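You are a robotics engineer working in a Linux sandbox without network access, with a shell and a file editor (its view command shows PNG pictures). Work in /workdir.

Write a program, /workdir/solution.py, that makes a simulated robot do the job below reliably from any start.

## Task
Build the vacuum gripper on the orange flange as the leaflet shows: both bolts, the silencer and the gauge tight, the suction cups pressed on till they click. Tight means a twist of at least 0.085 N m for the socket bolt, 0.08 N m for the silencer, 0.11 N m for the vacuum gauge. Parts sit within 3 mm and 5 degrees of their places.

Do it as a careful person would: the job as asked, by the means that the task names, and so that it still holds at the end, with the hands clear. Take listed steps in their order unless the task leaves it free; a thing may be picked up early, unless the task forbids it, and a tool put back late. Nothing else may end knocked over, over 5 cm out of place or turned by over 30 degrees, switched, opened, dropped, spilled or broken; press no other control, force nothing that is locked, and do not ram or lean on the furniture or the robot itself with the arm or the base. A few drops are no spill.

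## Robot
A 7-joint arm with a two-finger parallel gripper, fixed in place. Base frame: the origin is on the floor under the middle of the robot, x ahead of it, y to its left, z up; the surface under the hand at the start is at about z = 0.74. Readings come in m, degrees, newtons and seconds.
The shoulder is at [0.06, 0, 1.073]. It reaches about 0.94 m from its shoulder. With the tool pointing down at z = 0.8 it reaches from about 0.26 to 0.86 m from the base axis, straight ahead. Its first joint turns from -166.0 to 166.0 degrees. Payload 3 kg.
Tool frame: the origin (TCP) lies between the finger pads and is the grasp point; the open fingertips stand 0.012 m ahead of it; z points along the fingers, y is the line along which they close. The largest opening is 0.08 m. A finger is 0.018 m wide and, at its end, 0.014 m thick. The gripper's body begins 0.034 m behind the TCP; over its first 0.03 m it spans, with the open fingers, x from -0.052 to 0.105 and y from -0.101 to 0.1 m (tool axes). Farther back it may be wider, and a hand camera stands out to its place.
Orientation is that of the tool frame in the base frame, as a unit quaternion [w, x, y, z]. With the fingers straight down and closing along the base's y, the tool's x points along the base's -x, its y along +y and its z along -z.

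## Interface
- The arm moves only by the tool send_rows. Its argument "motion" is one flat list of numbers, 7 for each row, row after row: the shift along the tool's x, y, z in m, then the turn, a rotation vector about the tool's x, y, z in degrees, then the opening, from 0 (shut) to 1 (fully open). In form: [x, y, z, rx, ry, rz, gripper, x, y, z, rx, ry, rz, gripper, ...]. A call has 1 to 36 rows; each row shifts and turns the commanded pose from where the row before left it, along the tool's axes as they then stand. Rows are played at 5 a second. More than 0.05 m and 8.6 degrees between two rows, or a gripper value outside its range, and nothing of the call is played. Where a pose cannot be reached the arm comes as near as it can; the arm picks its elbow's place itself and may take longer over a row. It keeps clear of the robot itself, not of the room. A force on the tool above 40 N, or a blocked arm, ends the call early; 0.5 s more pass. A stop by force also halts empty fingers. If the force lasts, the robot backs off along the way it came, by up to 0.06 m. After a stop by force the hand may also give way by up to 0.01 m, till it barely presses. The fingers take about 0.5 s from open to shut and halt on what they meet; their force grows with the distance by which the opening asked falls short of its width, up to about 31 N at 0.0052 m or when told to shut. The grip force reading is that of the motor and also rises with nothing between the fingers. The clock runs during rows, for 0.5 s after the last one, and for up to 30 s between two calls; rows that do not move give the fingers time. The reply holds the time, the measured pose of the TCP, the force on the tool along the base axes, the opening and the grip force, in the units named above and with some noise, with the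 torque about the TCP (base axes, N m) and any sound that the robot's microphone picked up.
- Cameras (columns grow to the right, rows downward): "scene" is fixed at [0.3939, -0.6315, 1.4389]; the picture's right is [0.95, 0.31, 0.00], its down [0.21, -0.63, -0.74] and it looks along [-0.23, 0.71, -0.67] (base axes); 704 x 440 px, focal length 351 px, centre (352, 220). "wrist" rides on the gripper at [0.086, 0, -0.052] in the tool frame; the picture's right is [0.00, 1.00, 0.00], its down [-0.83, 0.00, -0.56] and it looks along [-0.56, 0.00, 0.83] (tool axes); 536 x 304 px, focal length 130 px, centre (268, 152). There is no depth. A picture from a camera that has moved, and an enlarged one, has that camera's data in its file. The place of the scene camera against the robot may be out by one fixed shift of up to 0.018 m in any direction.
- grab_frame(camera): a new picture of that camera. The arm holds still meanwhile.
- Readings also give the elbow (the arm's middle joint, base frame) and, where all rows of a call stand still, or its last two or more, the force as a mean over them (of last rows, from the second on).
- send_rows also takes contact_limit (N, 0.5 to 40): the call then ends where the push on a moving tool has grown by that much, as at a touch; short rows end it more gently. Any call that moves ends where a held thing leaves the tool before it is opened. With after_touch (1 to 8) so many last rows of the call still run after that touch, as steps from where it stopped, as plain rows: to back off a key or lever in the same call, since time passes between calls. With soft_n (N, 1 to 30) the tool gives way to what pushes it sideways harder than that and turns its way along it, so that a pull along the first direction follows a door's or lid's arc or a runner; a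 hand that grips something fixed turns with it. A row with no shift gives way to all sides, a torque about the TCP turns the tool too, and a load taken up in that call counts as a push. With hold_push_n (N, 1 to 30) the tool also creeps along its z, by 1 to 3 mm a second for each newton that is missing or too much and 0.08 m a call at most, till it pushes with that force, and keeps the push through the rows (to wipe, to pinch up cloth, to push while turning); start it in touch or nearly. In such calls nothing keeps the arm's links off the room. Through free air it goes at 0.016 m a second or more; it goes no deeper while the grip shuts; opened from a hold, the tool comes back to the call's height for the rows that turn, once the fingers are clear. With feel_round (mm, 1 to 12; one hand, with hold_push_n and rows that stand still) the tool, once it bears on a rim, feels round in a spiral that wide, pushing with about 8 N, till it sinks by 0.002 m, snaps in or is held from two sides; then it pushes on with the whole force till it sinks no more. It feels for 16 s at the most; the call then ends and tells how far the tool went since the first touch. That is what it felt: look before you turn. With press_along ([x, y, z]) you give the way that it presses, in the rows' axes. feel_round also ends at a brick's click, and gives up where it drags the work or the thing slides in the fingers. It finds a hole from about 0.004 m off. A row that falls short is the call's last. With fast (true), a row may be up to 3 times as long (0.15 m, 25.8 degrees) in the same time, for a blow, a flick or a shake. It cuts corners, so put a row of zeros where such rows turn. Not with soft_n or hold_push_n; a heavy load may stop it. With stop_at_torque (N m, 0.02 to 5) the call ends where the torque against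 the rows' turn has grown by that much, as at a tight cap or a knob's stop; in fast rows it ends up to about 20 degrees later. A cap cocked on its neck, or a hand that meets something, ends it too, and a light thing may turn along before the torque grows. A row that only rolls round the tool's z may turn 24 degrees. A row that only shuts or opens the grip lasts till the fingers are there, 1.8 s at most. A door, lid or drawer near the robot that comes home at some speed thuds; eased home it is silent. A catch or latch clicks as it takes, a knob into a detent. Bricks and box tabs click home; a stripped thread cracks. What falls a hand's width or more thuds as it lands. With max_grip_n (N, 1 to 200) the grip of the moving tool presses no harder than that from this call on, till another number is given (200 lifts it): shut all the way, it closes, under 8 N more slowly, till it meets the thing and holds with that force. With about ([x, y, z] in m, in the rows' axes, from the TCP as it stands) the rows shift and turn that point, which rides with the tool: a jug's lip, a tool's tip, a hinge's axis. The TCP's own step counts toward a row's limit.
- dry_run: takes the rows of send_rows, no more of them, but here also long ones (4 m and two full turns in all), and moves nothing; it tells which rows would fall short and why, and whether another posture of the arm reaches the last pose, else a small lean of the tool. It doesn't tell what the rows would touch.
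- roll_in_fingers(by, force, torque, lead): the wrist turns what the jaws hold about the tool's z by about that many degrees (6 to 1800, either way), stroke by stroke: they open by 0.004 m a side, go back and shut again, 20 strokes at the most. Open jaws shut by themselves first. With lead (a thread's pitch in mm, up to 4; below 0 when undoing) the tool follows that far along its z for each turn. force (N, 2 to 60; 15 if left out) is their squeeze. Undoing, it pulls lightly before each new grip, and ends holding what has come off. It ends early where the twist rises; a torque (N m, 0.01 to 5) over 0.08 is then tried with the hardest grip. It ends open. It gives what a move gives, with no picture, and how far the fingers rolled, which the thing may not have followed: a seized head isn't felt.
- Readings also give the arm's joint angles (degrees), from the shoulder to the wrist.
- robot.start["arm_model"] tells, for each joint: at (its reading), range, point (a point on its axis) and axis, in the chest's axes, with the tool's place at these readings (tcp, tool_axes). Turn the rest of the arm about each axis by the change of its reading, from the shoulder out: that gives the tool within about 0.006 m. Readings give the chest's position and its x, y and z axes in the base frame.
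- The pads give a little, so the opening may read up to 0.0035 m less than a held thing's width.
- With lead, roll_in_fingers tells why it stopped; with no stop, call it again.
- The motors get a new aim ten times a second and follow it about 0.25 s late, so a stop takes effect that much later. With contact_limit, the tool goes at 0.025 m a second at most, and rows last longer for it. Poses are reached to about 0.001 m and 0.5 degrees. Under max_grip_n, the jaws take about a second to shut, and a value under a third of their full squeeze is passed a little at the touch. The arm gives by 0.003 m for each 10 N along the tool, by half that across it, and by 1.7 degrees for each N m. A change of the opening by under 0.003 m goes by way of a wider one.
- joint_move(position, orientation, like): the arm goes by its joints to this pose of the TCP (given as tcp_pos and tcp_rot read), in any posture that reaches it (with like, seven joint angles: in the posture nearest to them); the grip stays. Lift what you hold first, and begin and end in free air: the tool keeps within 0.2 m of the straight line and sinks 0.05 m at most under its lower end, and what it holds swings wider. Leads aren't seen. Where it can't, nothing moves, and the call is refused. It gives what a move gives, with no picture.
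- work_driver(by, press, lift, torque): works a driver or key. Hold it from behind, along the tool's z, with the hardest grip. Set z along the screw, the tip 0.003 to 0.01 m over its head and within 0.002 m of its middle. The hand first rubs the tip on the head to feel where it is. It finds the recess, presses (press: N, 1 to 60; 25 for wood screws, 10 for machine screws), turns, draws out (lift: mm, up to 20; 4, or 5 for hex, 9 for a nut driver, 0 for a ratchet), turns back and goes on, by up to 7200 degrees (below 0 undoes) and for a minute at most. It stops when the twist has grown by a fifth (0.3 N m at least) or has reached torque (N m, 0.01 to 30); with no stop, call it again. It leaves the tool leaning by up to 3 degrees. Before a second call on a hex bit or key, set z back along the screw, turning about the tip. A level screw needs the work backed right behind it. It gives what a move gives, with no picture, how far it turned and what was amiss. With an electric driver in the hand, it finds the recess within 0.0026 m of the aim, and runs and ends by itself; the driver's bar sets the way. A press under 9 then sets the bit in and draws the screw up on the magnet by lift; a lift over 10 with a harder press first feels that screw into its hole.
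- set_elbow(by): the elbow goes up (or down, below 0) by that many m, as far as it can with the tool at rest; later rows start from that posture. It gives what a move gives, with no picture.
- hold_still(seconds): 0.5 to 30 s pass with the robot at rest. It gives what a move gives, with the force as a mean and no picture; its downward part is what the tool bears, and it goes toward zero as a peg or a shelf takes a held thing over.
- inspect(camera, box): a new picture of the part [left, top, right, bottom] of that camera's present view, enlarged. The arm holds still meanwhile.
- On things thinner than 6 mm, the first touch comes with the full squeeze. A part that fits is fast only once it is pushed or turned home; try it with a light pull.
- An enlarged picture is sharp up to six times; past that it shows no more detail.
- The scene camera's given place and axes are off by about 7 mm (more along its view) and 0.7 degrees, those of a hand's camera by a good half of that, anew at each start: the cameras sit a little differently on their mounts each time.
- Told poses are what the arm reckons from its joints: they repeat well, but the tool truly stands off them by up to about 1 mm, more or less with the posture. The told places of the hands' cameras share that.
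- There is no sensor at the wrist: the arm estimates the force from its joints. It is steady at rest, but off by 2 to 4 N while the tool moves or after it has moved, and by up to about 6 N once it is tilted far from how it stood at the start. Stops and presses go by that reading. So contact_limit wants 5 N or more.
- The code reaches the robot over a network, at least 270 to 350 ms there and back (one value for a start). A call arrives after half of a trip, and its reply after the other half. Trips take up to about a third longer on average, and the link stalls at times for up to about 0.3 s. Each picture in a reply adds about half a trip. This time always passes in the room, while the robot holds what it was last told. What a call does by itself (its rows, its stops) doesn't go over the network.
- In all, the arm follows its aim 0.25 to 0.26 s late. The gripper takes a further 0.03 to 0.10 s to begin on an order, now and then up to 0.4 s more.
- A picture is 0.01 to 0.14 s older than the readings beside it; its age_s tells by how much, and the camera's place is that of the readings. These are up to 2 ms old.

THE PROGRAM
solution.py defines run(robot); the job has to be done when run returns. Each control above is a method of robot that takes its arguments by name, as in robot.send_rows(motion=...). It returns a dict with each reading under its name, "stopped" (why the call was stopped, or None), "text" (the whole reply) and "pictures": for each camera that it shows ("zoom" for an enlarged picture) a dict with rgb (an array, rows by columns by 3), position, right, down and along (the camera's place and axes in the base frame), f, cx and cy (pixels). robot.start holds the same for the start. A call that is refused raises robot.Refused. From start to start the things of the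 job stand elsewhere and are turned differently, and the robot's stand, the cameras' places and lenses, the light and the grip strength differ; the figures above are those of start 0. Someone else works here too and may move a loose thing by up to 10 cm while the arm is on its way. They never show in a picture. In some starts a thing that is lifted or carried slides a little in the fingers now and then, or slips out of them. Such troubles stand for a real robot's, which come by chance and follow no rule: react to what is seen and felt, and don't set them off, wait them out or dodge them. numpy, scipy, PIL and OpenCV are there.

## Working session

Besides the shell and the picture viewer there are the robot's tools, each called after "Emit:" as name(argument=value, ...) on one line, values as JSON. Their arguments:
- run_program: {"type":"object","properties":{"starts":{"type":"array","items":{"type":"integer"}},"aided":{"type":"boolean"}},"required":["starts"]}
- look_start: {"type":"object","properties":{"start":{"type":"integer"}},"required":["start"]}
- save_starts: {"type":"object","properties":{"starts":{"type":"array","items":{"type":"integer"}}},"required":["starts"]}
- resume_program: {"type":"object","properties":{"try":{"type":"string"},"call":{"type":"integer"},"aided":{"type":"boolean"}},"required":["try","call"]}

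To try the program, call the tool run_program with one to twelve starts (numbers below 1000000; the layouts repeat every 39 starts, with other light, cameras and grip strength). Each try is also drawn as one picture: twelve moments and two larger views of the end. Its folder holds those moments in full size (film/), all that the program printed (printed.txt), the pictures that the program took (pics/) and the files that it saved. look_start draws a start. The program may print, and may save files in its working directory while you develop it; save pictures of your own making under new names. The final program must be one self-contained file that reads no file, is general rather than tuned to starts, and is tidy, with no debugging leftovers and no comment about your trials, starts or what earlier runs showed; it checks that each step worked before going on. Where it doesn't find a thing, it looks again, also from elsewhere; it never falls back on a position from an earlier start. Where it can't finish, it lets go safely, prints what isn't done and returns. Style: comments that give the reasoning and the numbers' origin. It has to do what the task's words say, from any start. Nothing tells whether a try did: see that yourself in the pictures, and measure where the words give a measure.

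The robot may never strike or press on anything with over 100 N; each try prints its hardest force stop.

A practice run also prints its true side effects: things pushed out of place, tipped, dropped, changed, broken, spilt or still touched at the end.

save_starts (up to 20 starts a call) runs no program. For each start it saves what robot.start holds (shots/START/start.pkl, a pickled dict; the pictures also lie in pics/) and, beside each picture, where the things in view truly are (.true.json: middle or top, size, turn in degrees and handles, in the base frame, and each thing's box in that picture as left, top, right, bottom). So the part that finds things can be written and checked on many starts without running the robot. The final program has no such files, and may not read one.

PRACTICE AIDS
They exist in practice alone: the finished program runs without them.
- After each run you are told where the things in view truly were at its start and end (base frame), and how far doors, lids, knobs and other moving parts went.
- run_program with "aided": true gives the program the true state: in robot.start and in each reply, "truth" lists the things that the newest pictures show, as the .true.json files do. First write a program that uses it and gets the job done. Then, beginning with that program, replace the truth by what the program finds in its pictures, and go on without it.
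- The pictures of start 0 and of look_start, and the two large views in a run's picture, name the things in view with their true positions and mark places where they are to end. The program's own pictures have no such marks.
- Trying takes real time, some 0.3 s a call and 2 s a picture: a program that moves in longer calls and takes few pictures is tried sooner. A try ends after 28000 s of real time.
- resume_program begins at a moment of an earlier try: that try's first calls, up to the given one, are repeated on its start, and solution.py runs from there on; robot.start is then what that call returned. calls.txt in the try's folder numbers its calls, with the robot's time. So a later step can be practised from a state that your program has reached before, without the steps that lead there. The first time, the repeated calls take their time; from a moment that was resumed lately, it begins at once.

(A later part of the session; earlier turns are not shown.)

```bash
cd /workdir && wc -l src/*.py && cat src/80_hand.py
```

```text
   110 src/10_geometry.py
   165 src/20_arm.py
    88 src/30_camera.py
   174 src/40_shapes.py
   199 src/50_fit.py
   319 src/60_find.py
   211 src/70_cell.py
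   433 src/80_hand.py
   460 src/90_job.py
  2159 total
# ---------------------------------------------------------------- picking up and putting down

class Grasp:
    """Where the fingers take a kind.

    level: the height on its axis where they touch it, and width: how wide it is there.
    depth, aside: where that point lies on the pads, which reach 12 mm ahead of the TCP and 9 to each side.
    rough: only good for moving it to a better place; at: where the fingers take it, if off its axis.
    """

    def __init__(self, level, width, depth, aside=0.0, play=10.0, rough=False, at=(0, 0)):
        self.level, self.width, self.depth, self.aside, self.opening = level, width, depth, aside, width + play
        self.rough, self.at = rough, at

    def at_the_tips(self, depth, aside):
        return Grasp(self.level, self.width, depth, aside, self.opening - self.width, self.rough, self.at)

    def tool(self, pose, yaw, lean):
        return hand_pose(place(pose, (*self.at, self.level)), yaw, lean) @ shift(self.aside, 0, -self.depth)


GRASPS = {
    disc_kind: Grasp(9, 57, 6, play=13),
    plate_kind: Grasp(20, 20, 6),  # by the boss, with the tips above the dowels; the plate itself is too wide
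    bolt_kind: Grasp(29, 10, 8, aside=3.5),  # by the head, off the pads' middle so that they pass the boss
    key_kind: Grasp(HANDLE_LEVEL, 18, 0, play=28),
    cartridge_kind: Grasp(30, 12, 6),
    silencer_kind: Grasp(21, 26, 6),
    gauge_kind: Grasp(21, 29, 7),
    cup_kind: Grasp(25, 30, -2),
}
# Small parts that stand on their heads are taken by what is then uppermost.
FOOT_GRASPS = {bolt_kind: Grasp(5, 6, 6), cartridge_kind: Grasp(6, 12, 6), silencer_kind: Grasp(6, 26, 6),
               gauge_kind: Grasp(5, 9, 5), cup_kind: Grasp(5, 15, 5)}
# A fallen key is taken by the ends of its handle, which lets it be stood up. Failing that it is
# moved by its shaft or by one arm of its handle; these grasps come with the hand's yaw against the shaft.
KEY_BY_ENDS = Grasp(HANDLE_LEVEL, 56, 0, play=14)
KEY_ROUGHLY = [(Grasp(level, 5 + abs(swing) / 2, 6, rough=True), swing + back)
               for level in (62, 48, 30) for swing in (0, 25, -25, 50, -50) for back in (0, 180)]
KEY_ROUGHLY += [(Grasp(HANDLE_LEVEL, 18, 5, rough=True, at=(x, 0)), yaw) for x in (17, -17) for yaw in (90, -90)]
# Near the bench the hand can lean from -44 degrees, where its camera would touch, to 56, where its back would.
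LEANS, STEEP, LEAN_LIMIT = (0, 10, -10, 20, -20, 30, -30, 40, -40), (56, 50, 45), 44


def lean_limit(kind):
    """How far the hand may lean when it stands a thing up; the key is so tall that the bench is less in the way."""
    return 54 if kind is key_kind else LEAN_LIMIT


def can_stand(kind, grip):
    return tilt_of(grip) > 180 - lean_limit(kind)


def upright_lean(grip):
    """How the hand leans when the part that it holds so stands upright."""
    return np.degrees(np.arctan2(grip[0, 2], -grip[2, 2]))


def is_standing_key(thing):
    return thing.kind is key_kind and tilt_of(thing.pose) < 20


def gripping(thing, grasp, yaw, lean):
    """A thing's pose once the fingers have shut on it, and the tool's."""
    pose = thing.pose
    if is_standing_key(thing):
        # A key that leans in its hole is set upright across the pads; along them the hand leans with it.
        foot = shift(*pose[:3, 3]) @ turn(z=yaw)
        slant = np.degrees(np.arcsin(foot[:3, 0] @ pose[:3, 2]))
        pose, lean = foot @ turn(y=slant) @ turn(z=azimuth(pose[:, 0]) - yaw), lean - slant
    return pose, grasp.tool(pose, yaw, lean)


def holding(grip, pose, yaw):
    """The tool's pose with a part so held at `pose`, turned about its axis to bring the hand to `yaw`."""
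    if yaw is not None:
        pose = pose @ turn(z=yaw - yaw_of(pose @ invert(grip)))
    return pose @ invert(grip)


class Handler(Cell):
    """Takes things, watches them in the fingers and puts them down."""

    def near(self, thing):
        return [other.body for other in self.others(thing)
                if other.kind is not leaflet_kind and np.linalg.norm(other.middle - thing.middle) < 200]

    def strain(self, tool):
        """A small cost that keeps the wrist mid-range, and a leaning hand in the arm's plane."""
        sideways = np.sin(np.radians(yaw_of(tool) - azimuth(tool[:3, 3] - self.arm.shoulder)))
        return abs(self.arm.wrist_turn(tool) + 45) / 200 + abs(sideways * tool[2, 0]) * 2

    # -- taking

    def ways_in(self, thing):
        """Groups of (grasp, yaw, lean), the most useful first.

        A thing that is not upright is taken as nearly along its own axis as the bench allows.
        """
        kind, pose, tilt = thing.kind, thing.pose, tilt_of(thing.pose)
        fallen_key = kind is key_kind and not is_standing_key(thing)
        grasp = KEY_BY_ENDS if fallen_key else (FOOT_GRASPS if tilt > 160 else GRASPS)[kind]
        heading, all_round = azimuth(pose[:, 2]), azimuth(self.arm.shoulder - pose[:3, 3]) + np.arange(0, 360, 10)

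        def group(grasps, yaws, lean):
            plans = [(grasp, yaw, lean) for grasp, yaw in zip(grasps, yaws)]
            tips = ((7, 3), (9, 5.5), (10, 6.5)) if lies(pose) else ((7, 3), (9, 5.5)) if lean else ()
            return plans + [(grasp.at_the_tips(depth, aside * np.sign(lean)), yaw, lean)
                            for grasp, yaw, _ in plans for depth, aside in tips]

        if not lies(pose) and not fallen_key:
            yaws = azimuth(pose[:, 0]) + np.array([0, 180]) if kind is key_kind else all_round
            for lean in STEEP + LEANS if tilt > 160 else LEANS + STEEP[::-1]:
                yield group(itertools.repeat(grasp), yaws, lean)
            return
        for lean in (*STEEP, 40, -40, 30, -30, 20, -20):
            if tilt - abs(lean) < lean_limit(kind) and not (fallen_key and abs(pose[2, 0]) > 0.2):
                yield group([grasp], [heading + 180 * (lean > 0)], lean)
        if fallen_key:
            for lean in LEANS[:7]:
                yield group([grasp for grasp, _ in KEY_ROUGHLY], [heading + yaw for _, yaw in KEY_ROUGHLY], lean)
            return
        for lean in LEANS:
            yield group([grasp] * 2, [heading, heading + 180], lean)
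        spread = [2 * np.abs((thing.skin - thing.middle) @ hand_pose((0, 0, 0), yaw)[:3, 1]).max() for yaw in all_round]
        for lean in LEANS:
            yield group([Grasp(kind.middle[2], width, 5, play=7, rough=True) for width in spread], all_round, lean)

    def ways_to_slide(self, thing):
        """Groups of grasps for sliding: the key by its handle, the board by an inner peg, the plate by its nearest stem."""
        if thing.kind is key_kind:
            ways = [(Grasp(HANDLE_LEVEL, width, 0, play=24, rough=True), azimuth(thing.pose[:, 0]) + yaw)
                    for width, yaw in ((18, 0), (18, 180), (56, 90), (56, -90))]
        elif thing.kind is board_kind:
            ways = [(Grasp(14, 6, 8, rough=True, at=(x, 0)), yaw) for x in (23, -23) for yaw in range(0, 360, 10)]
        else:
            stem = min(STEM_PLACES, key=lambda stem: np.linalg.norm(place(thing.pose, (*stem, 0)) - self.arm.shoulder))
            ways = [(Grasp(31, 10, 4, rough=True, at=stem), yaw) for yaw in range(0, 360, 10)]
        return [[(grasp, yaw, lean) for grasp, yaw in ways] for lean in LEANS]

    def plan_grasp(self, thing, things=None, most_lean=90, suits=lambda grip: True, ways=None):
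        """(grasp, yaw, lean) with room for the hand, a view of the thing and a grip that `suits`, or None."""
        things = [other for other in (self.others() if things is None else things)
                  if other is not thing and (other.kind is leaflet_kind or np.linalg.norm(other.middle - thing.middle) < 400)]
        points = np.concatenate([thing.skin] + [other.skin for other in things])
        screens = [other.body for other in things if other.kind is not leaflet_kind]
        for least in (2.5, 1.0):
            for plans in ways or self.ways_in(thing):
                rated = []
                for grasp, yaw, lean in plans:
                    pose, tool = gripping(thing, grasp, yaw, lean)
                    if abs(lean) <= most_lean and suits(invert(tool) @ pose):
                        room = self.room(tool, grasp.opening, points)
                        # Nothing but the gripped place may meet the shutting fingers; the key gives way to them.
                        if room > least and (thing.kind is key_kind or self.room(tool, grasp.width + 2, thing.skin) > 0.5):
                            cost = self.strain(tool) + grasp.depth / 4 - min(room, 4.5) + grasp.width / 10
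                            rated.append((cost, len(rated), tool, (grasp, yaw, lean)))
                for _, _, tool, plan in sorted(rated):
                    hover = backed(tool, 60)
                    eye = (hover @ self.camera.mount)[:3, 3]
                    if (all(self.room(raised(hover, by), plan[0].opening, points) > 3 for by in (20, 45))
                            and self.reachable(tool, points) and self.reachable(raised(hover, 30), points)
                            and in_sight(thing.skin[::5], eye, screens).mean() > 0.6):
                        return plan
        return None

    def fit_resting(self, thing, pose, views):
        """A resting thing may differ from its guess by a shift, and by turns about the bench's axes."""
        level = invert(pose) @ shift(*place(pose, thing.kind.middle))
        turns = thing.kind.spin or thing.kind is disc_kind or lies(pose)
        slant = 3 * (lies(pose) or thing.kind is key_kind)
        spread = 2, 2, 1, slant, slant, 3 * bool(turns)
        return Fit(thing.kind.shape, pose, views, spread, self.near(thing), about=level)

    def first_look(self, thing):
        """Find the thing in a close-up; it may turn out to rest otherwise than it seemed from afar."""
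        kind, near = thing.kind, self.near(thing)
        view = self.look_at(thing.body)
        poses = [thing.pose, search(kind.shape, thing.pose, [view], 5, near)]
        if kind.spin:
            poses.append(hunt(kind.shape, thing.pose, [view], (1.5, 1.5, 0, *[3 * (kind is key_kind)] * 2, 8), others=near))
        if kind is disc_kind:
            # Its four holes differ only in size, so each of four ways round is tried.
            pose = best_of(DISC, spun(poses[1], 45, 1.5), [view])
            poses = [pose @ turn(z=angle) for angle in (0, 90, 180, 270)]
        foot = shift(*thing.middle[:2], thing.skin[:, 2].min()) @ turn(z=azimuth(thing.pose[:, 2]) - 90)
        for rest in filter(lies, kind.rests) if lies(thing.pose) else ():
            guesses = [pose @ rest for spot in spun(foot, 16, 4) for pose in shifted(spot, 4, 0.8)]
            poses.append(best_of(kind.shape, guesses, [view], near))
        fit = max((self.fit_resting(thing, pose, [view]) for pose in poses), key=lambda fit: fit.support)
        if kind.marks is not None:
            # The marked end shows some three times as much pattern as the other.
            other = fit.pose @ shift(z=kind.shape.length) @ turn(x=180)
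            odds = 1.6 if tilt_of(fit.pose) < 20 else 1.0
            if pattern(kind.marks, other, view, near) > odds * pattern(kind.marks, fit.pose, view, near):
                fit = self.fit_resting(thing, other, [view])
        if fit.support < 0.45:
            raise Trouble(f"the {kind.name} is not where it was seen")
        thing.pose = fit.pose
        return view

    def close_on(self, thing, plan):
        """Grip a thing as planned; nothing is gripped if a close look calls for another plan."""
        arm, kind, guess = self.arm, thing.kind, thing.pose
        grasp, yaw, lean = plan
        standing_key = is_standing_key(thing)
        axis = 0 if standing_key else 2

        def gripped():
            swing = azimuth(thing.pose[:, axis]) - azimuth(guess[:, axis]) if standing_key or lies(guess) else 0
            return gripping(thing, grasp, yaw + swing, lean)

        def look_again():
            views.append(self.look_at(thing.body))
            fit = self.fit_resting(thing, thing.pose, views)
            if fit.last_support < 0.25:
                raise Trouble(f"the {kind.name} is no longer where it was seen")
            thing.pose = fit.pose

        arm.opening = grasp.opening
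        self.travel(backed(gripped()[1], 60))
        self.check_bench()
        views = [self.first_look(thing)]
        # Each degree that the hand leans with the key moves the wrist by 4 mm, which may take it out of reach.
        if thing.pose[:3, 2] @ guess[:3, 2] < np.cos(np.radians(2 if standing_key else 8)):
            return
        # A second look on the way down gives the height as well.
        arm.go(backed(gripped()[1], 22), speed=80)
        look_again()
        _, tool = gripped()
        arm.home_in(tool, -tool[:3, 2], within=0.6)
        look_again()
        grip = invert(views[-1].tool) @ gripped()[0]
        grip[1, 3] -= place(grip, (*grasp.at, grasp.level))[1]  # the fingers centre it
        arm.jaws(0, 200)
        self.held, self.grip, self.first_grip, self.grasp, self.lean = thing, grip, grip, grasp, lean
        thing.perched = False

    def pick(self, thing, plan):
        self.close_on(thing, plan)
        if self.held:
            self.withdraw(35)
            self.check_grip()

    def in_the_way(self, movers, step, beyond=0.0):
        """What the movers would come within 5 mm of, once they are `beyond` the first mm of a step."""
        parts = span(beyond / np.linalg.norm(step), 1, 0.1)
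        swept = cKDTree(np.concatenate([thing.skin + part * step for thing in movers for part in parts]))
        return [other for other in self.others(*movers)
                if swept.query(other.skin, distance_upper_bound=5)[0].min() < 5]

    def plan_slide(self, thing, foot, step):
        """A grasp by which a thing can be slid by `step`, together with the `foot` that it stands on; or None."""
        farther = max(thing, Thing(thing.kind, shift(*step) @ thing.pose), key=self.distance)
        plan = self.plan_grasp(farther, self.others(thing, foot), ways=self.ways_to_slide(thing))
        points = self.obstacles(thing, foot)
        if plan and all(self.room(shift(*part * step) @ plan[0].tool(thing.pose, *plan[1:]), plan[0].opening, points) > 2
                        for part in span(0, 1, 0.25)):
            return plan
        return None

    def slide(self, thing, plan, step):
        self.close_on(thing, plan)
        if self.held:
            try:
                self.arm.go(shift(*step) @ self.arm.aim, speed=20)
            finally:
                self.let_go()
            self.withdraw(50)
            self.survey()

    def withdraw(self, by):
        """Leave straight up if there is room, else the way the fingers point."""
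        arm, points = self.arm, self.obstacles()
        ways = [[raised(arm.aim, part) for part in span(4, by, 10)],
                [backed(raised(arm.aim, 4), part) for part in span(0, by, 10)]]
        rooms = [min(self.room(tool, arm.width, points) for tool in way) for way in ways]
        way = ways[0] if self.held and rooms[0] > min(2.0, rooms[1] - 0.5) else ways[1]
        arm.go(way[0], way[-1], speed=50)

    def check_grip(self):
        """Find the held thing in the fingers again; it may have slid or be gone."""
        arm, kind = self.arm, self.held.kind
        if arm.width < 3 or (abs(arm.width - self.grasp.width) > 5 and not self.grasp.rough):
            raise Trouble(f"the {kind.name} is not in the fingers as it should be")
        if self.grasp.rough:
            return
        view = self.look_at((kind.shape, arm.pose @ self.grip))
        view.screens += [other.body for other in self.others() if other.kind in (plate_kind, key_kind) or other.mounted
                         if np.linalg.norm(other.middle - arm.pose[:3, 3]) < 170]
        spin = 3 * bool(kind.spin or kind is disc_kind)
        about = invert(self.first_grip)
        # One picture tells little along its line of sight, so the fit keeps to where the thing was taken.
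        fit = Fit(kind.shape, view.tool @ self.first_grip, [view], (0.3, 1, 0.7, 1, 2, spin), about=about)
        for wide, enough in ((1, 0.82), (3, 0.6)):
            if fit.support < enough:
                # Between flat pads a thing can shift in their plane, swing about the closing line and roll.
                spread = 2 * wide, 0.3, 3 * wide, 0.5, 6 * wide, 2 * spin
                slid = hunt(kind.shape, view.tool @ self.grip, [view], spread, invert(self.grip))
                other = Fit(kind.shape, slid, [view], (1, 0.5, 1, 1, 2, spin), about=invert(slid) @ view.tool)
                if other.support > fit.support + 0.1:
                    fit, self.first_grip = other, invert(view.tool) @ other.pose
        if fit.support < 0.35:
            raise Trouble(f"the {kind.name} does not show in the fingers as it should")
        self.grip = invert(view.tool) @ fit.pose

    # -- putting down

    def plan_placing(self, thing, grip, pose, yaws):
        """[yaw] at which the hand has the most room to bring a thing down to `pose` and open, or []."""
        points, opening = self.obstacles(thing), GRASPS[thing.kind].opening - 2
        points = points[np.linalg.norm(points - pose[:3, 3], axis=1) < 350]
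        rated = []
        for yaw in yaws:
            tool = holding(grip, pose, yaw)
            room = min(self.room(raised(tool, by), opening, points) for by in (0, 12, 30))
            if room > 1.0:
                rated.append((self.strain(tool) - min(room, 6), len(rated), tool, yaw))
        for _, _, tool, yaw in sorted(rated):
            if self.can_set_down(tool, points, 100):
                return [yaw]
        return []

    def bring(self, base, seat, entry, yaw):
        """Bring the held part to 3 mm over the place where it meets `base`, `entry` above its `seat` there.

        Part and base are measured by the same camera in the same posture, so the errors of both cancel.
        Returns the tool's pose with the part at its seat.
        """
        arm, lean = self.arm, upright_lean(self.grip)

        def tool(height):
            return raised(holding(self.grip, base.pose @ seat, yaw), height)

        def watch():
            # The room for the hand was reckoned for the lean that it had at first.
            self.check_grip()
            if abs(upright_lean(self.grip) - lean) > 10:
                raise Trouble(f"the {self.held.kind.name} has swung in the fingers")

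        self.travel(tool(entry + 55))
        views = []
        for height in (55, 14):
            if views:
                arm.go(tool(entry + height), speed=60)
            watch()
            views.append(self.look_at(base.body))
            views[-1].screens.append((self.held.kind.shape, views[-1].tool @ self.grip))
            pose = base.pose if base.mounted else search(base.kind.shape, base.pose, views, 5)
            fit = Fit(base.kind.shape, pose, views, (1, 1, 0.5 * len(views), 0, 0, 0.3 if base.mounted else 2), self.near(base))
            if fit.support > 0.35:
                base.pose = fit.pose
            elif not base.mounted:
                raise Trouble(f"the {base.kind.name} does not show where it should")
        for _ in range(4):
            aimed = self.grip
            arm.home_in(tool(entry + 3), UP, aimed[:3, 3])
            watch()
            far, angle = gap(aimed, self.grip)
            if far < 0.8 and angle < 1.5:
                break
            arm.go(tool(entry + 10), speed=30)
        self.grip = aimed
        return tool(0)

    def let_go(self, opening=None):
        arm, thing = self.arm, self.held
        thing.pose = arm.pose @ self.grip
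        # The arm gives 0.3 mm a newton; unless that is eased off, the hand lurches on as it opens.
        pressing = min(arm.pose[2, 3] - arm.aim[2, 3], 0.3 * (arm.force[2] - 4))
        if pressing > 0.5:
            arm.play([raised(arm.aim, pressing)])
        arm.jaws(opening or self.grasp.opening - 2)
        self.held = None
        return thing

    def free_spots(self, radius):
        """Places on the bare bench for a thing of this radius, the roomiest in easy reach first."""
        inside = ndimage.binary_erosion(self.search.area, iterations=10 + int(radius / 3))
        spots = self.search.ground[::6, ::6][inside[::6, ::6]]
        # The plate's place over the flange counts as taken from the start.
        taken = np.r_[self.obstacles(), place(self.flange.pose, plate_kind.skin)][:, :2]
        room = cKDTree(taken).query(spots[:, :2])[0] - radius
        out = np.linalg.norm((spots - self.arm.shoulder)[:, :2], axis=1)
        merit = np.minimum(room, 110) - np.abs(out - 540) / 4 - np.linalg.norm(spots - self.arm.pose[:3, 3], axis=1) / 20
        usable = (room > 8) & (out > 350) & (out < 770)
        return spots[usable][np.argsort(-merit[usable])]

    def can_right(self, kind, pose):
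        """Whether a part let go at this slant can be taken so as to stand it up, even if it rolls a little."""
        def stands(grip):
            return can_stand(kind, grip) and self.room(shift(z=BENCH) @ invert(grip), 30, np.zeros((0, 3))) > 1

        rest = min(filter(lies, kind.rests), key=lambda rest: abs(tilt_of(rest) - tilt_of(pose)))
        spot = shift(*place(pose, kind.middle)[:2], BENCH) @ turn(z=azimuth(pose[:, 2]) - 90)
        rolled = spot @ shift(y=8), spot @ shift(x=10) @ turn(z=12), spot @ shift(x=-10) @ turn(z=-12)
        return all(self.plan_grasp(Thing(kind, spot @ rest), suits=stands) for spot in rolled)

    def plan_parking(self, opening):
        """The tool's pose for setting the held thing down, as near to upright as the hand can lean."""
        kind, points = self.held.kind, self.obstacles()
        skin, upright = place(self.grip, kind.skin), upright_lean(self.grip)
        spots = self.free_spots(max(np.linalg.norm(kind.skin[:, :2], axis=1).max(), kind.middle[2]))[:400:4]
        # A part let go at up to 105 degrees is well past tipping over, and comes to lie on its side.
        tilts = [0, *map(tilt_of, filter(lies, kind.rests)), *(92, 100, 105) * (kind in FOOT_GRASPS)]
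        leans = [upright - np.sign(upright) * tilt for tilt in tilts if not self.grasp.rough] + [self.lean]
        for choosy, lean in itertools.product((True, False), leans):
            for spot in spots if -LEAN_LIMIT < lean < STEEP[0] + 1 else ():
                for swing in (0, 180, 30, -30, 150, -150, 60, -60, 90, -90, 120, -120):
                    tool = hand_pose((0, 0, 0), azimuth(self.arm.shoulder - spot) + swing, lean)
                    foot, lying = place(tool, skin), lies(tool @ self.grip)
                    tool = shift(*(spot - [*foot[:, :2].mean(0), foot[:, 2].min() - 1.5 * lying])) @ tool
                    if (all(self.room(raised(tool, by), opening, points) > 1 for by in (0, 25))
                            and self.can_set_down(tool, points, 70)
                            and not (choosy and lying and not self.can_right(kind, tool @ self.grip))):
                        return tool
        raise Trouble(f"there is no place to put the {kind.name} down")

    def put_down(self):
        """Set the held thing on a free place."""
        arm, rough = self.arm, self.grasp.rough
        opening = max(self.grasp.opening, GRASPS[self.held.kind].opening)
        tool = self.plan_parking(opening)
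        self.travel(raised(tool, 40))
        self.check_bench()
        arm.go(raised(tool, 8), speed=50)
        arm.lower(raised(tool, -1), 10, speed=8)
        thing = self.let_go(opening)
        self.withdraw(50)
        if rough or tilt_of(thing.pose) > 5:
            self.survey()
```

```bash
cd /workdir && cat src/90_job.py | head -420
```

```text
# ---------------------------------------------------------------- the job

# Heights of the parts' undersides over the plate's: where they first meet it, and where they end.
BOLT_ENTRY, BOLT_RESTING, BOLT_SEAT = 7.0, -15.0, -19.0
CARTRIDGE_ENTRY, CARTRIDGE_SEAT = 26.5, 7.0
SILENCER_ENTRY, SILENCER_RESTING, SILENCER_SEAT = 43.0, 23.2, 20.0
GAUGE_ENTRY, GAUGE_RESTING, GAUGE_SEAT = 37.6, 35.2, 32.1
CUP_ENTRY, CUP_SEAT = 46.5, 40.3
SMALL_PARTS = (bolt_kind, cartridge_kind, silencer_kind, gauge_kind, cup_kind)
ALL_ROUND = np.arange(0, 360, 5)
UPRIGHT_REACH = 797  # from the shoulder, with the fingers straight down and the elbow not quite straight


class Job(Handler):

    def __init__(self, robot):
        super().__init__(robot)
        self.plate = self.key_facing = None
        self.homes = {}  # where the things stood that have been slid aside

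    # -- getting hold of a part

    def move_away(self, thing):
        """Carry a thing to a free place. False if the hand cannot get at it."""
        plan = self.plan_grasp(thing)
        if plan:
            self.pick(thing, plan)
        if self.held:
            self.put_down()
        return bool(plan)

    def make_room(self, thing, most_lean=90):
        """Take one step toward getting at a thing. False if nothing would help."""
        neighbours = [other for other in self.others(thing) if other.kind in SMALL_PARTS + (disc_kind,) and not other.mounted]
        neighbours = sorted(neighbours, key=lambda other: np.linalg.norm(other.middle - thing.middle))[:4]
        if self.plan_grasp(thing, self.others(*neighbours), most_lean):
            for count in (1, 2, 3, 4):
                for away in itertools.combinations(neighbours, count):
                    if self.plan_grasp(thing, self.others(*away), most_lean) and any(map(self.move_away, away)):
                        return True
        if thing.kind is plate_kind and self.distance(thing) > UPRIGHT_REACH:
            return self.draw_nearer(thing, thing, thing, most_lean, neighbours)
        # The key stands 100 mm tall, so it shuts off what lies behind it from a leaning hand.
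        return any(self.draw_nearer(key, self.block(), thing, most_lean, neighbours)
                   for key in self.loose(key_kind) if np.linalg.norm(key.middle - thing.middle) < 180 and self.in_its_hole(key))

    def draw_nearer(self, thing, foot, wanted, most_lean, movable):
        """Slide a thing on its foot just far enough to get at the `wanted` one, or move a part out of its way."""
        inward = azimuth(self.arm.shoulder - thing.middle)
        steps = [place(turn(z=inward + swing), (by, 0, 0)) for by in (25, 40, 55, 70, 85) for swing in (0, 25, -25, 50, -50)]

        def helps(step):
            moved = {mover: Thing(mover.kind, shift(*step) @ mover.pose) for mover in (thing, foot)}
            then = [moved.get(other, other) for other in self.others(*movable)]
            return self.plan_grasp(moved.get(wanted, wanted), then, most_lean)

        # It may come a little less far than the hand, so 8 mm are kept in reserve.
        return any(self.may_slide(thing, foot, step) and helps(step) and helps(step * (1 - 8 / np.linalg.norm(step)))
                   and self.work_along(thing, foot, step)
                   for step in sorted(steps, key=lambda step: len(self.in_the_way((thing, foot), step))))

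    def may_slide(self, thing, foot, step):
        return all(other.kind in SMALL_PARTS + (board_kind,) and not other.mounted for other in self.in_the_way((thing, foot), step))

    def work_along(self, thing, foot, step):
        """Slide a thing by `step`, or first get one thing out of its way. False if neither can be done."""
        blockers, ahead = self.in_the_way((thing, foot), step), 40 * step / np.linalg.norm(step)
        if blockers:
            return any(self.move_away(other) if other.kind in SMALL_PARTS
                       else self.may_slide(other, other, ahead) and self.work_along(other, other, ahead) for other in blockers)
        plan = self.plan_slide(thing, foot, step)
        if plan:
            self.homes.setdefault(thing.kind.name, thing.middle)
            self.slide(thing, plan, step)
        return bool(plan)

    def fetch(self, kind, pose, yaws):
        """Take a loose part so that it can be put at `pose`, regrasping as needed. Returns the hand's yaw there."""
        def placing(thing, grip):
            # A cup held at more of a slant would swing in the fingers when it is pressed.
            if abs(upright_lean(grip)) > (32 if kind is cup_kind else LEAN_LIMIT) or abs(grip[1, 2]) > 0.1:
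                return []
            # The plate hides the flange unless the camera looks past one of its long sides.
            if kind is plate_kind and abs(grip[1, 0]) < 0.75:
                return []
            return self.plan_placing(thing, grip, pose, yaws)

        def suits(grip):
            # A round part is held alike from all sides, which saves most of the reckoning.
            alike = tuple(np.round(grip[:3, 2:] if len(yaws) > 1 else grip, 2).flat)
            if alike not in tried:
                tried[alike] = placing(thing, grip)
            return tried[alike]

        for _ in range(12):
            if self.held:
                if self.held.kind is kind and not self.grasp.rough:
                    for yaw in placing(self.held, self.grip):
                        return yaw
                self.put_down()
            loose = sorted(self.loose(kind), key=lambda thing: (
                not thing.perched, round(tilt_of(thing.pose) / 45), np.linalg.norm(thing.middle - pose[:3, 3])))
            if not loose:
                raise Trouble(f"no loose {kind.name} is to be seen")
            lean, tried = 30 if kind is plate_kind else 90, {}
            for thing in loose:
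                plan = self.plan_grasp(thing, most_lean=lean, suits=suits) or self.plan_grasp(thing, most_lean=lean)
                if plan:
                    self.pick(thing, plan)
                    break
            else:
                if not any(self.make_room(thing, lean) for thing in loose):
                    raise Trouble(f"the hand cannot get at the {kind.name}")
        raise Trouble(f"no way was found to hold the {kind.name} upright")

    def clear_under_plate(self):
        """Move the parts that the hand could not well reach when their turn has come."""
        plate = Thing(plate_kind, raised(self.flange.pose, DISC.length))
        fittings = [Thing(kind, plate.pose @ shift(*seat)) for kind, seat in (
            (silencer_kind, (0, 0, SILENCER_SEAT)), (gauge_kind, (*PORT_PLACE, GAUGE_SEAT)),
            *((cup_kind, (*stem, CUP_SEAT)) for stem in STEM_PLACES))]

        def hemmed_in(thing):
            fixed = [other for other in self.others() if other.kind not in SMALL_PARTS + (plate_kind,)] + [plate]
            fixed += fittings * (thing.kind is cup_kind) + fittings[:1] * (thing.kind is gauge_kind)
            return not self.plan_grasp(thing, fixed, most_lean=20)

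        for _ in range(10):
            near = [thing for thing in self.others() if thing.kind in SMALL_PARTS
                    and np.linalg.norm((thing.middle - plate.middle)[:2]) < 300]
            if self.held or not any(self.move_away(thing) or self.make_room(thing) for thing in filter(hemmed_in, near)):
                return

    # -- putting it in

    def insert(self, base, seat, entry, yaw, force):
        """Put the held part on its seat in `base`; the depth reached, or a cup's click, tells that it is in."""
        arm, kind = self.arm, self.held.kind

        def short():
            return arm.pose[2, 3] - tool[2, 3]

        def home():
            return any("snap" in sound for sound in arm.sounds) if kind is cup_kind else short() < 1.5

        for attempt in range(3):
            tool = self.bring(base, seat, entry, yaw)
            arm.sounds.clear()
            # The arm gives by 0.3 mm a newton, so it has to aim that far past the seat.
            arm.lower(raised(tool, -0.25 * force), force)
            if not home() and short() < 2.5 and kind is cup_kind:
                arm.lower(raised(tool, -10), 35)
                if short() < 0.7:
                    return
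            if not home() and attempt:
                # It has missed the hole twice: feel for that in a small spiral.
                arm.leave_to("send_rows", motion=[0.0] * 7 * 5, hold_push_n=min(force, 24), feel_round=3,
                             press_along=[float(value) for value in -arm.aim[2, :3]])
            if home():
                return
            arm.go(raised(arm.aim, 20), speed=30)
        raise Trouble(f"the {kind.name} does not go in")

    def height_over(self, base, thing, highest):
        """How high a part stands on `base`, seen from the hand's present place; None if it does not show."""
        pose = Fit(base.kind.shape, base.pose, [self.look_at(base.body)], (1, 1, 1, 0, 0, 0.3), self.near(base)).pose
        guess = pose @ invert(base.pose) @ thing.pose
        view, near = self.look_at(thing.body, (thing.kind.shape, raised(guess, highest))), self.near(thing)
        guesses = [best_of(thing.kind.shape, [raised(guess, by) for by in span(low, high, 0.4)], [view], near)
                   for low, high in ((-5, 5), (-5, highest))]
        fit = max((Fit(thing.kind.shape, guess, [view], (0.3, 0.3, 2, 0.5, 0.5, 0), near) for guess in guesses),
                  key=lambda fit: fit.support)
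        return (invert(pose) @ fit.pose)[2, 3] if fit.support > 0.4 else None

    def confirm(self, base, thing, entry):
        """See that a part is at its seat, from a second side if need be."""
        arm, wanted = self.arm, (invert(base.pose) @ thing.pose)[2, 3]
        for swing in (0, 70, -140):
            if swing or np.linalg.norm((arm.pose[:3, 3] - thing.middle)[:2]) > 50:
                self.travel(hand_pose((*thing.middle[:2], FLANGE_TOP + 130), yaw_of(arm.pose) + swing))
            height = self.height_over(base, thing, entry + 2)
            if height is not None and abs(height - wanted) < 2.0:
                return
        thing.mounted = False
        if height is None:
            self.things.remove(thing)
        else:
            thing.pose, thing.perched = raised(thing.pose, height - wanted), True
        raise Trouble(f"the {thing.kind.name} is not at its seat")

    def built_in(self, kind, pose):
        return next((thing for thing in self.things if thing.kind is kind and thing.mounted
                     and np.linalg.norm((thing.pose - pose)[:2, 3]) < 8), None)

    def mount(self, kind, base, seat, entry, yaws=ALL_ROUND, force=12):
        """Fetch a part, put it at `seat` on `base`, which it meets at the height `entry`, and check it."""
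        thing, entry = self.built_in(kind, base.pose @ seat), entry - seat[2, 3]
        if not thing:
            yaw = self.fetch(kind, base.pose @ seat, yaws)
            try:
                self.insert(base, seat, entry, yaw, force)
            except Trouble:
                # If it has left the fingers right over its seat, it may well be there.
                if self.arm.width > 3 or np.linalg.norm((self.arm.pose - base.pose @ seat)[:2, 3]) > 25:
                    raise
            thing = self.let_go()
            thing.pose, thing.mounted = base.pose @ seat, True
            self.withdraw(55)
            if kind is cup_kind and "pop" in " ".join(self.arm.sounds).split("snap")[-1]:
                thing.mounted, thing.perched = False, True
                raise Trouble("the suction cup has popped off again")
        self.confirm(base, thing, entry)
        return thing

    # -- the leaflet's steps

    def fit_disc(self):
        self.mount(disc_kind, self.flange, np.eye(4), 24, [None])

    def fit_plate(self):
        if self.loose(plate_kind):
            self.clear_under_plate()
        self.plate = self.mount(plate_kind, self.flange, shift(z=DISC.length), 24, [None], 14)

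    def set_bolt(self, x, y):
        # The fingers pass the boss only with the camera side facing away from it.
        outward = azimuth(self.plate.pose[:3, :2] @ (x, y))
        self.mount(bolt_kind, self.plate, shift(x, y, BOLT_RESTING), BOLT_ENTRY, outward + span(-30, 30, 5), force=8)

    def take_key(self):
        """Hold the key along the tool's axis. If it has slid or was lying, it is stood in its hole and taken anew."""
        for _ in range(10):
            if self.held:
                self.check_grip()
                if not self.holds(key_kind) or self.grasp.rough:
                    self.put_down()
                elif np.hypot(*self.grip[:2, 3]) > 4 or self.grip[2, 3] > HANDLE_LEVEL + 5 or tilt_of(self.grip) < 177:
                    self.return_key()
                else:
                    return
            if not self.loose(key_kind):
                raise Trouble("the hex key is not to be seen")
            key = self.loose(key_kind)[0]
            # The robot turns a key about the tool's axis, so the hand must not lean when it takes a standing one.
            lean = 0 if is_standing_key(key) else 90
            plan = (self.plan_grasp(key, most_lean=lean, suits=lambda grip: can_stand(key_kind, grip))
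                    or self.plan_grasp(key, most_lean=lean))
            if self.key_facing is None:
                self.key_facing = azimuth(key.pose[:, 0])
            if plan:
                self.pick(key, plan)
            elif not self.make_room(key, lean):
                break
        raise Trouble("the hand cannot get hold of the hex key")

    def in_its_hole(self, key):
        pose = invert(self.block().pose @ KEY_SEAT) @ key.pose
        return np.linalg.norm(pose[:3, 3]) < 10 and tilt_of(pose) < 20

    def turn_back(self, key):
        """The turn that brings the key's handle, which is alike at both ends, back to how it was found."""
        return wrap(2 * (self.key_facing - azimuth(key.pose[:, 0]))) / 2

    def block(self):
        for block in self.loose(block_kind):
            return block
        raise Trouble("the drilled block is not to be seen")

    def tighten_bolt(self, x, y):
        """Drive the bolt until the twist has risen twice running, with its head down on the plate."""
        arm, plate = self.arm, self.plate
        head, tight = shift(x, y, BOLT_RESTING + BOLT.length), 0
        for _ in range(14):
            self.take_key()
            if np.linalg.norm((arm.pose @ self.grip - plate.pose @ head)[:3, 3]) > 20:
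                yaws = self.plan_placing(self.held, self.grip, raised(plate.pose @ head, 5), ALL_ROUND)
                if not yaws:
                    raise Trouble("there is no room for the key over the bolt")
                self.bring(plate, head, 3, yaws[0])
            else:
                above = holding(self.grip, raised(plate.pose @ head, 4), yaw_of(arm.pose))
                arm.go(raised(above, 7), speed=30)
                arm.home_in(above, UP, self.grip[:3, 3], within=0.7)
            # 0.25 N m is three times what is asked, and well over the wrist's own friction of 0.1.
            reply = arm.leave_to("work_driver", by=3600, press=10, lift=5, torque=0.25)
            tip = (invert(plate.pose) @ arm.pose @ self.grip)[2, 3]
            # At the end the tip stands some 4 mm deep in a head that bears on the plate.
            seated = "twist" in (reply["stopped"] or "") and tip < BOLT_SEAT + BOLT.length - 2.5
            tight = tight + 1 if seated else 0
            arm.go(raised(arm.aim, 8), speed=20)
            if tight > 1 and reply["turned"] < 30:
                return arm.go(raised(arm.aim, 25), speed=50)
        raise Trouble("the bolt does not come tight")

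    def return_key(self):
        """Stand the held key in its hole: turned as it was found, if the hand can get there so."""
        block, yaws = self.block(), [None]
        facing = azimuth(self.held.pose[:, 0]) + self.turn_back(self.held)
        seat = KEY_SEAT @ turn(z=facing - azimuth((block.pose @ KEY_SEAT)[:, 0]))
        if tilt_of(self.grip) < 165 or not self.arm.posture(holding(self.grip, block.pose @ seat, None)):
            yaws = self.plan_placing(self.held, self.grip, block.pose @ seat, ALL_ROUND)
        if not yaws:
            raise Trouble("there is no room to stand the hex key in its hole")
        self.insert(block, seat, 17, yaws[0], force=7)
        self.let_go()
        self.withdraw(50)

    def put_key_back(self):
        for _ in range(3):
            if self.holds(key_kind) and not self.grasp.rough:
                self.return_key()
            if not self.held and any(self.in_its_hole(key) and abs(self.turn_back(key)) < 15 for key in self.loose(key_kind)):
                return
            self.take_key()
        raise Trouble("the hex key does not stand as it was found")

    def fit_cartridge(self):
        self.mount(cartridge_kind, self.plate, shift(z=CARTRIDGE_SEAT), CARTRIDGE_ENTRY, force=14)

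    def twist_home(self, opening):
        """Turn a seated part on with the hardest grip, and open without turning back. Returns the twist that it bore.

        Rolling may end a few degrees back from the seat, so the last turn is made by hand.
        """
        arm = self.arm

        def step():
            arm.play([arm.aim @ turn(z=2), arm.aim @ turn(z=4)])
            return arm.reply["moment"][2]

        # The reading includes the wrist's own friction, which shows while the fingers are open.
        idle = np.mean([step() for _ in range(3)][1:])
        arm.jaws(0, 200)
        twists = [0.0]
        while len(twists) < 9 and min(twists[-2:]) < 0.2:
            twists.append(step() - idle)
        arm.jaws(opening)
        return np.mean(twists[-2:])

    def screw_on(self, kind, x, y, entry, resting, seat, lead, torque):
        arm, plate, grasp = self.arm, self.plate, GRASPS[kind]
        thing = self.built_in(kind, plate.pose @ shift(x, y)) or self.mount(kind, plate, shift(x, y, resting), entry, force=8)
        # It is taken anew, square and centred, since the wrist turns it about the tool's axis.
        points = self.obstacles()
        tools = [grasp.tool(plate.pose @ shift(x, y, (resting + seat) / 2 + 1), yaw, 0) for yaw in ALL_ROUND]
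        tool = min((tool for tool in tools if -150 < arm.wrist_turn(tool) < 60),
                   key=lambda tool: self.strain(tool) - min(self.room(tool, grasp.opening, points), 4))
        arm.opening = grasp.opening
        self.travel(raised(tool, 25))
        arm.home_in(tool, UP)
        tool = raised(tool, (seat - resting) / 2)
        for _ in range(5):
            # The wrist's own friction adds 0.1 N m to what the robot feels.
            reply = arm.leave_to("roll_in_fingers", by=1440, force=15, torque=torque + 0.1, lead=lead)
            arm.jaws(grasp.opening)
            arm.go(raised(arm.aim, 12), raised(tool, 12), speed=40)
            arm.home_in(tool, UP)
            borne = self.twist_home(grasp.opening) if reply["stopped"] else 0
            if borne > torque + 0.05:
                break
        self.withdraw(55)
        thing.pose = plate.pose @ shift(x, y, seat)
        height = self.height_over(plate, thing, 6)
        if borne <= torque + 0.05 or height is None or height > seat + 1.2:
            raise Trouble(f"the {kind.name} does not come tight")

    def press_cup(self, x, y):
        self.mount(cup_kind, self.plate, shift(x, y, CUP_SEAT), CUP_ENTRY, force=28)

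    def slide_back(self, kind):
        """If the key with its block, or the peg board, was slid aside, slide it back to where it was found."""
        for _ in range(5 if kind.name in self.homes else 0):
            if not self.loose(kind):
                raise Trouble(f"the {kind.name} is not to be seen")
            thing = self.loose(kind)[0]
            foot, step = self.block() if kind is key_kind else thing, (self.homes[kind.name] - thing.middle) * [1, 1, 0]
            if np.linalg.norm(step) < 10:
                return
            # The way back is the way it came, so only what is met past the first 10 mm counts.
            plan = not self.in_the_way((thing, foot), step, 10) and self.plan_slide(thing, foot, step)
            if not plan:
                raise Trouble(f"the {foot.kind.name} cannot be slid back to its place")
            self.slide(thing, plan, step)

    # -- the whole

    def steps(self):
        yield "finding the flange", self.find_flange, ()
        yield "looking over the bench", self.survey, ()
        yield "the adapter disc", self.fit_disc, ()
        yield "the gripper plate", self.fit_plate, ()
        for number, spot in enumerate(BOLT_PLACES, 1):
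            yield f"putting in bolt {number}", self.set_bolt, spot
        for number, spot in enumerate(BOLT_PLACES, 1):
            yield f"tightening bolt {number}", self.tighten_bolt, spot
        yield "putting the key back", self.put_key_back, ()
        yield "the ejector cartridge", self.fit_cartridge, ()
        yield "the silencer", self.screw_on, (silencer_kind, 0, 0, SILENCER_ENTRY, SILENCER_RESTING, SILENCER_SEAT, 1.4, 0.08)
        yield "the vacuum gauge", self.screw_on, (gauge_kind, *PORT_PLACE, GAUGE_ENTRY, GAUGE_RESTING, GAUGE_SEAT, 1.0, 0.11)
        for number, spot in enumerate(STEM_PLACES, 1):
            yield f"suction cup {number}", self.press_cup, spot
        yield "putting the block back", self.slide_back, (key_kind,)
        yield "putting the peg board back", self.slide_back, (board_kind,)

    def recover(self, thorough=False):
        """After trouble: get clear, see what is in the fingers and look over the bench again."""
        arm = self.arm
        arm.leave_to("hold_still", seconds=1.0)
        with contextlib.suppress(Trouble):
            self.withdraw(40)
        self.untwist()
        if self.held:
            try:
                self.check_grip()
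            except Trouble:
                if arm.width > 3:
                    self.put_down()
                else:
                    self.things.remove(self.held)
                    self.held = None
```

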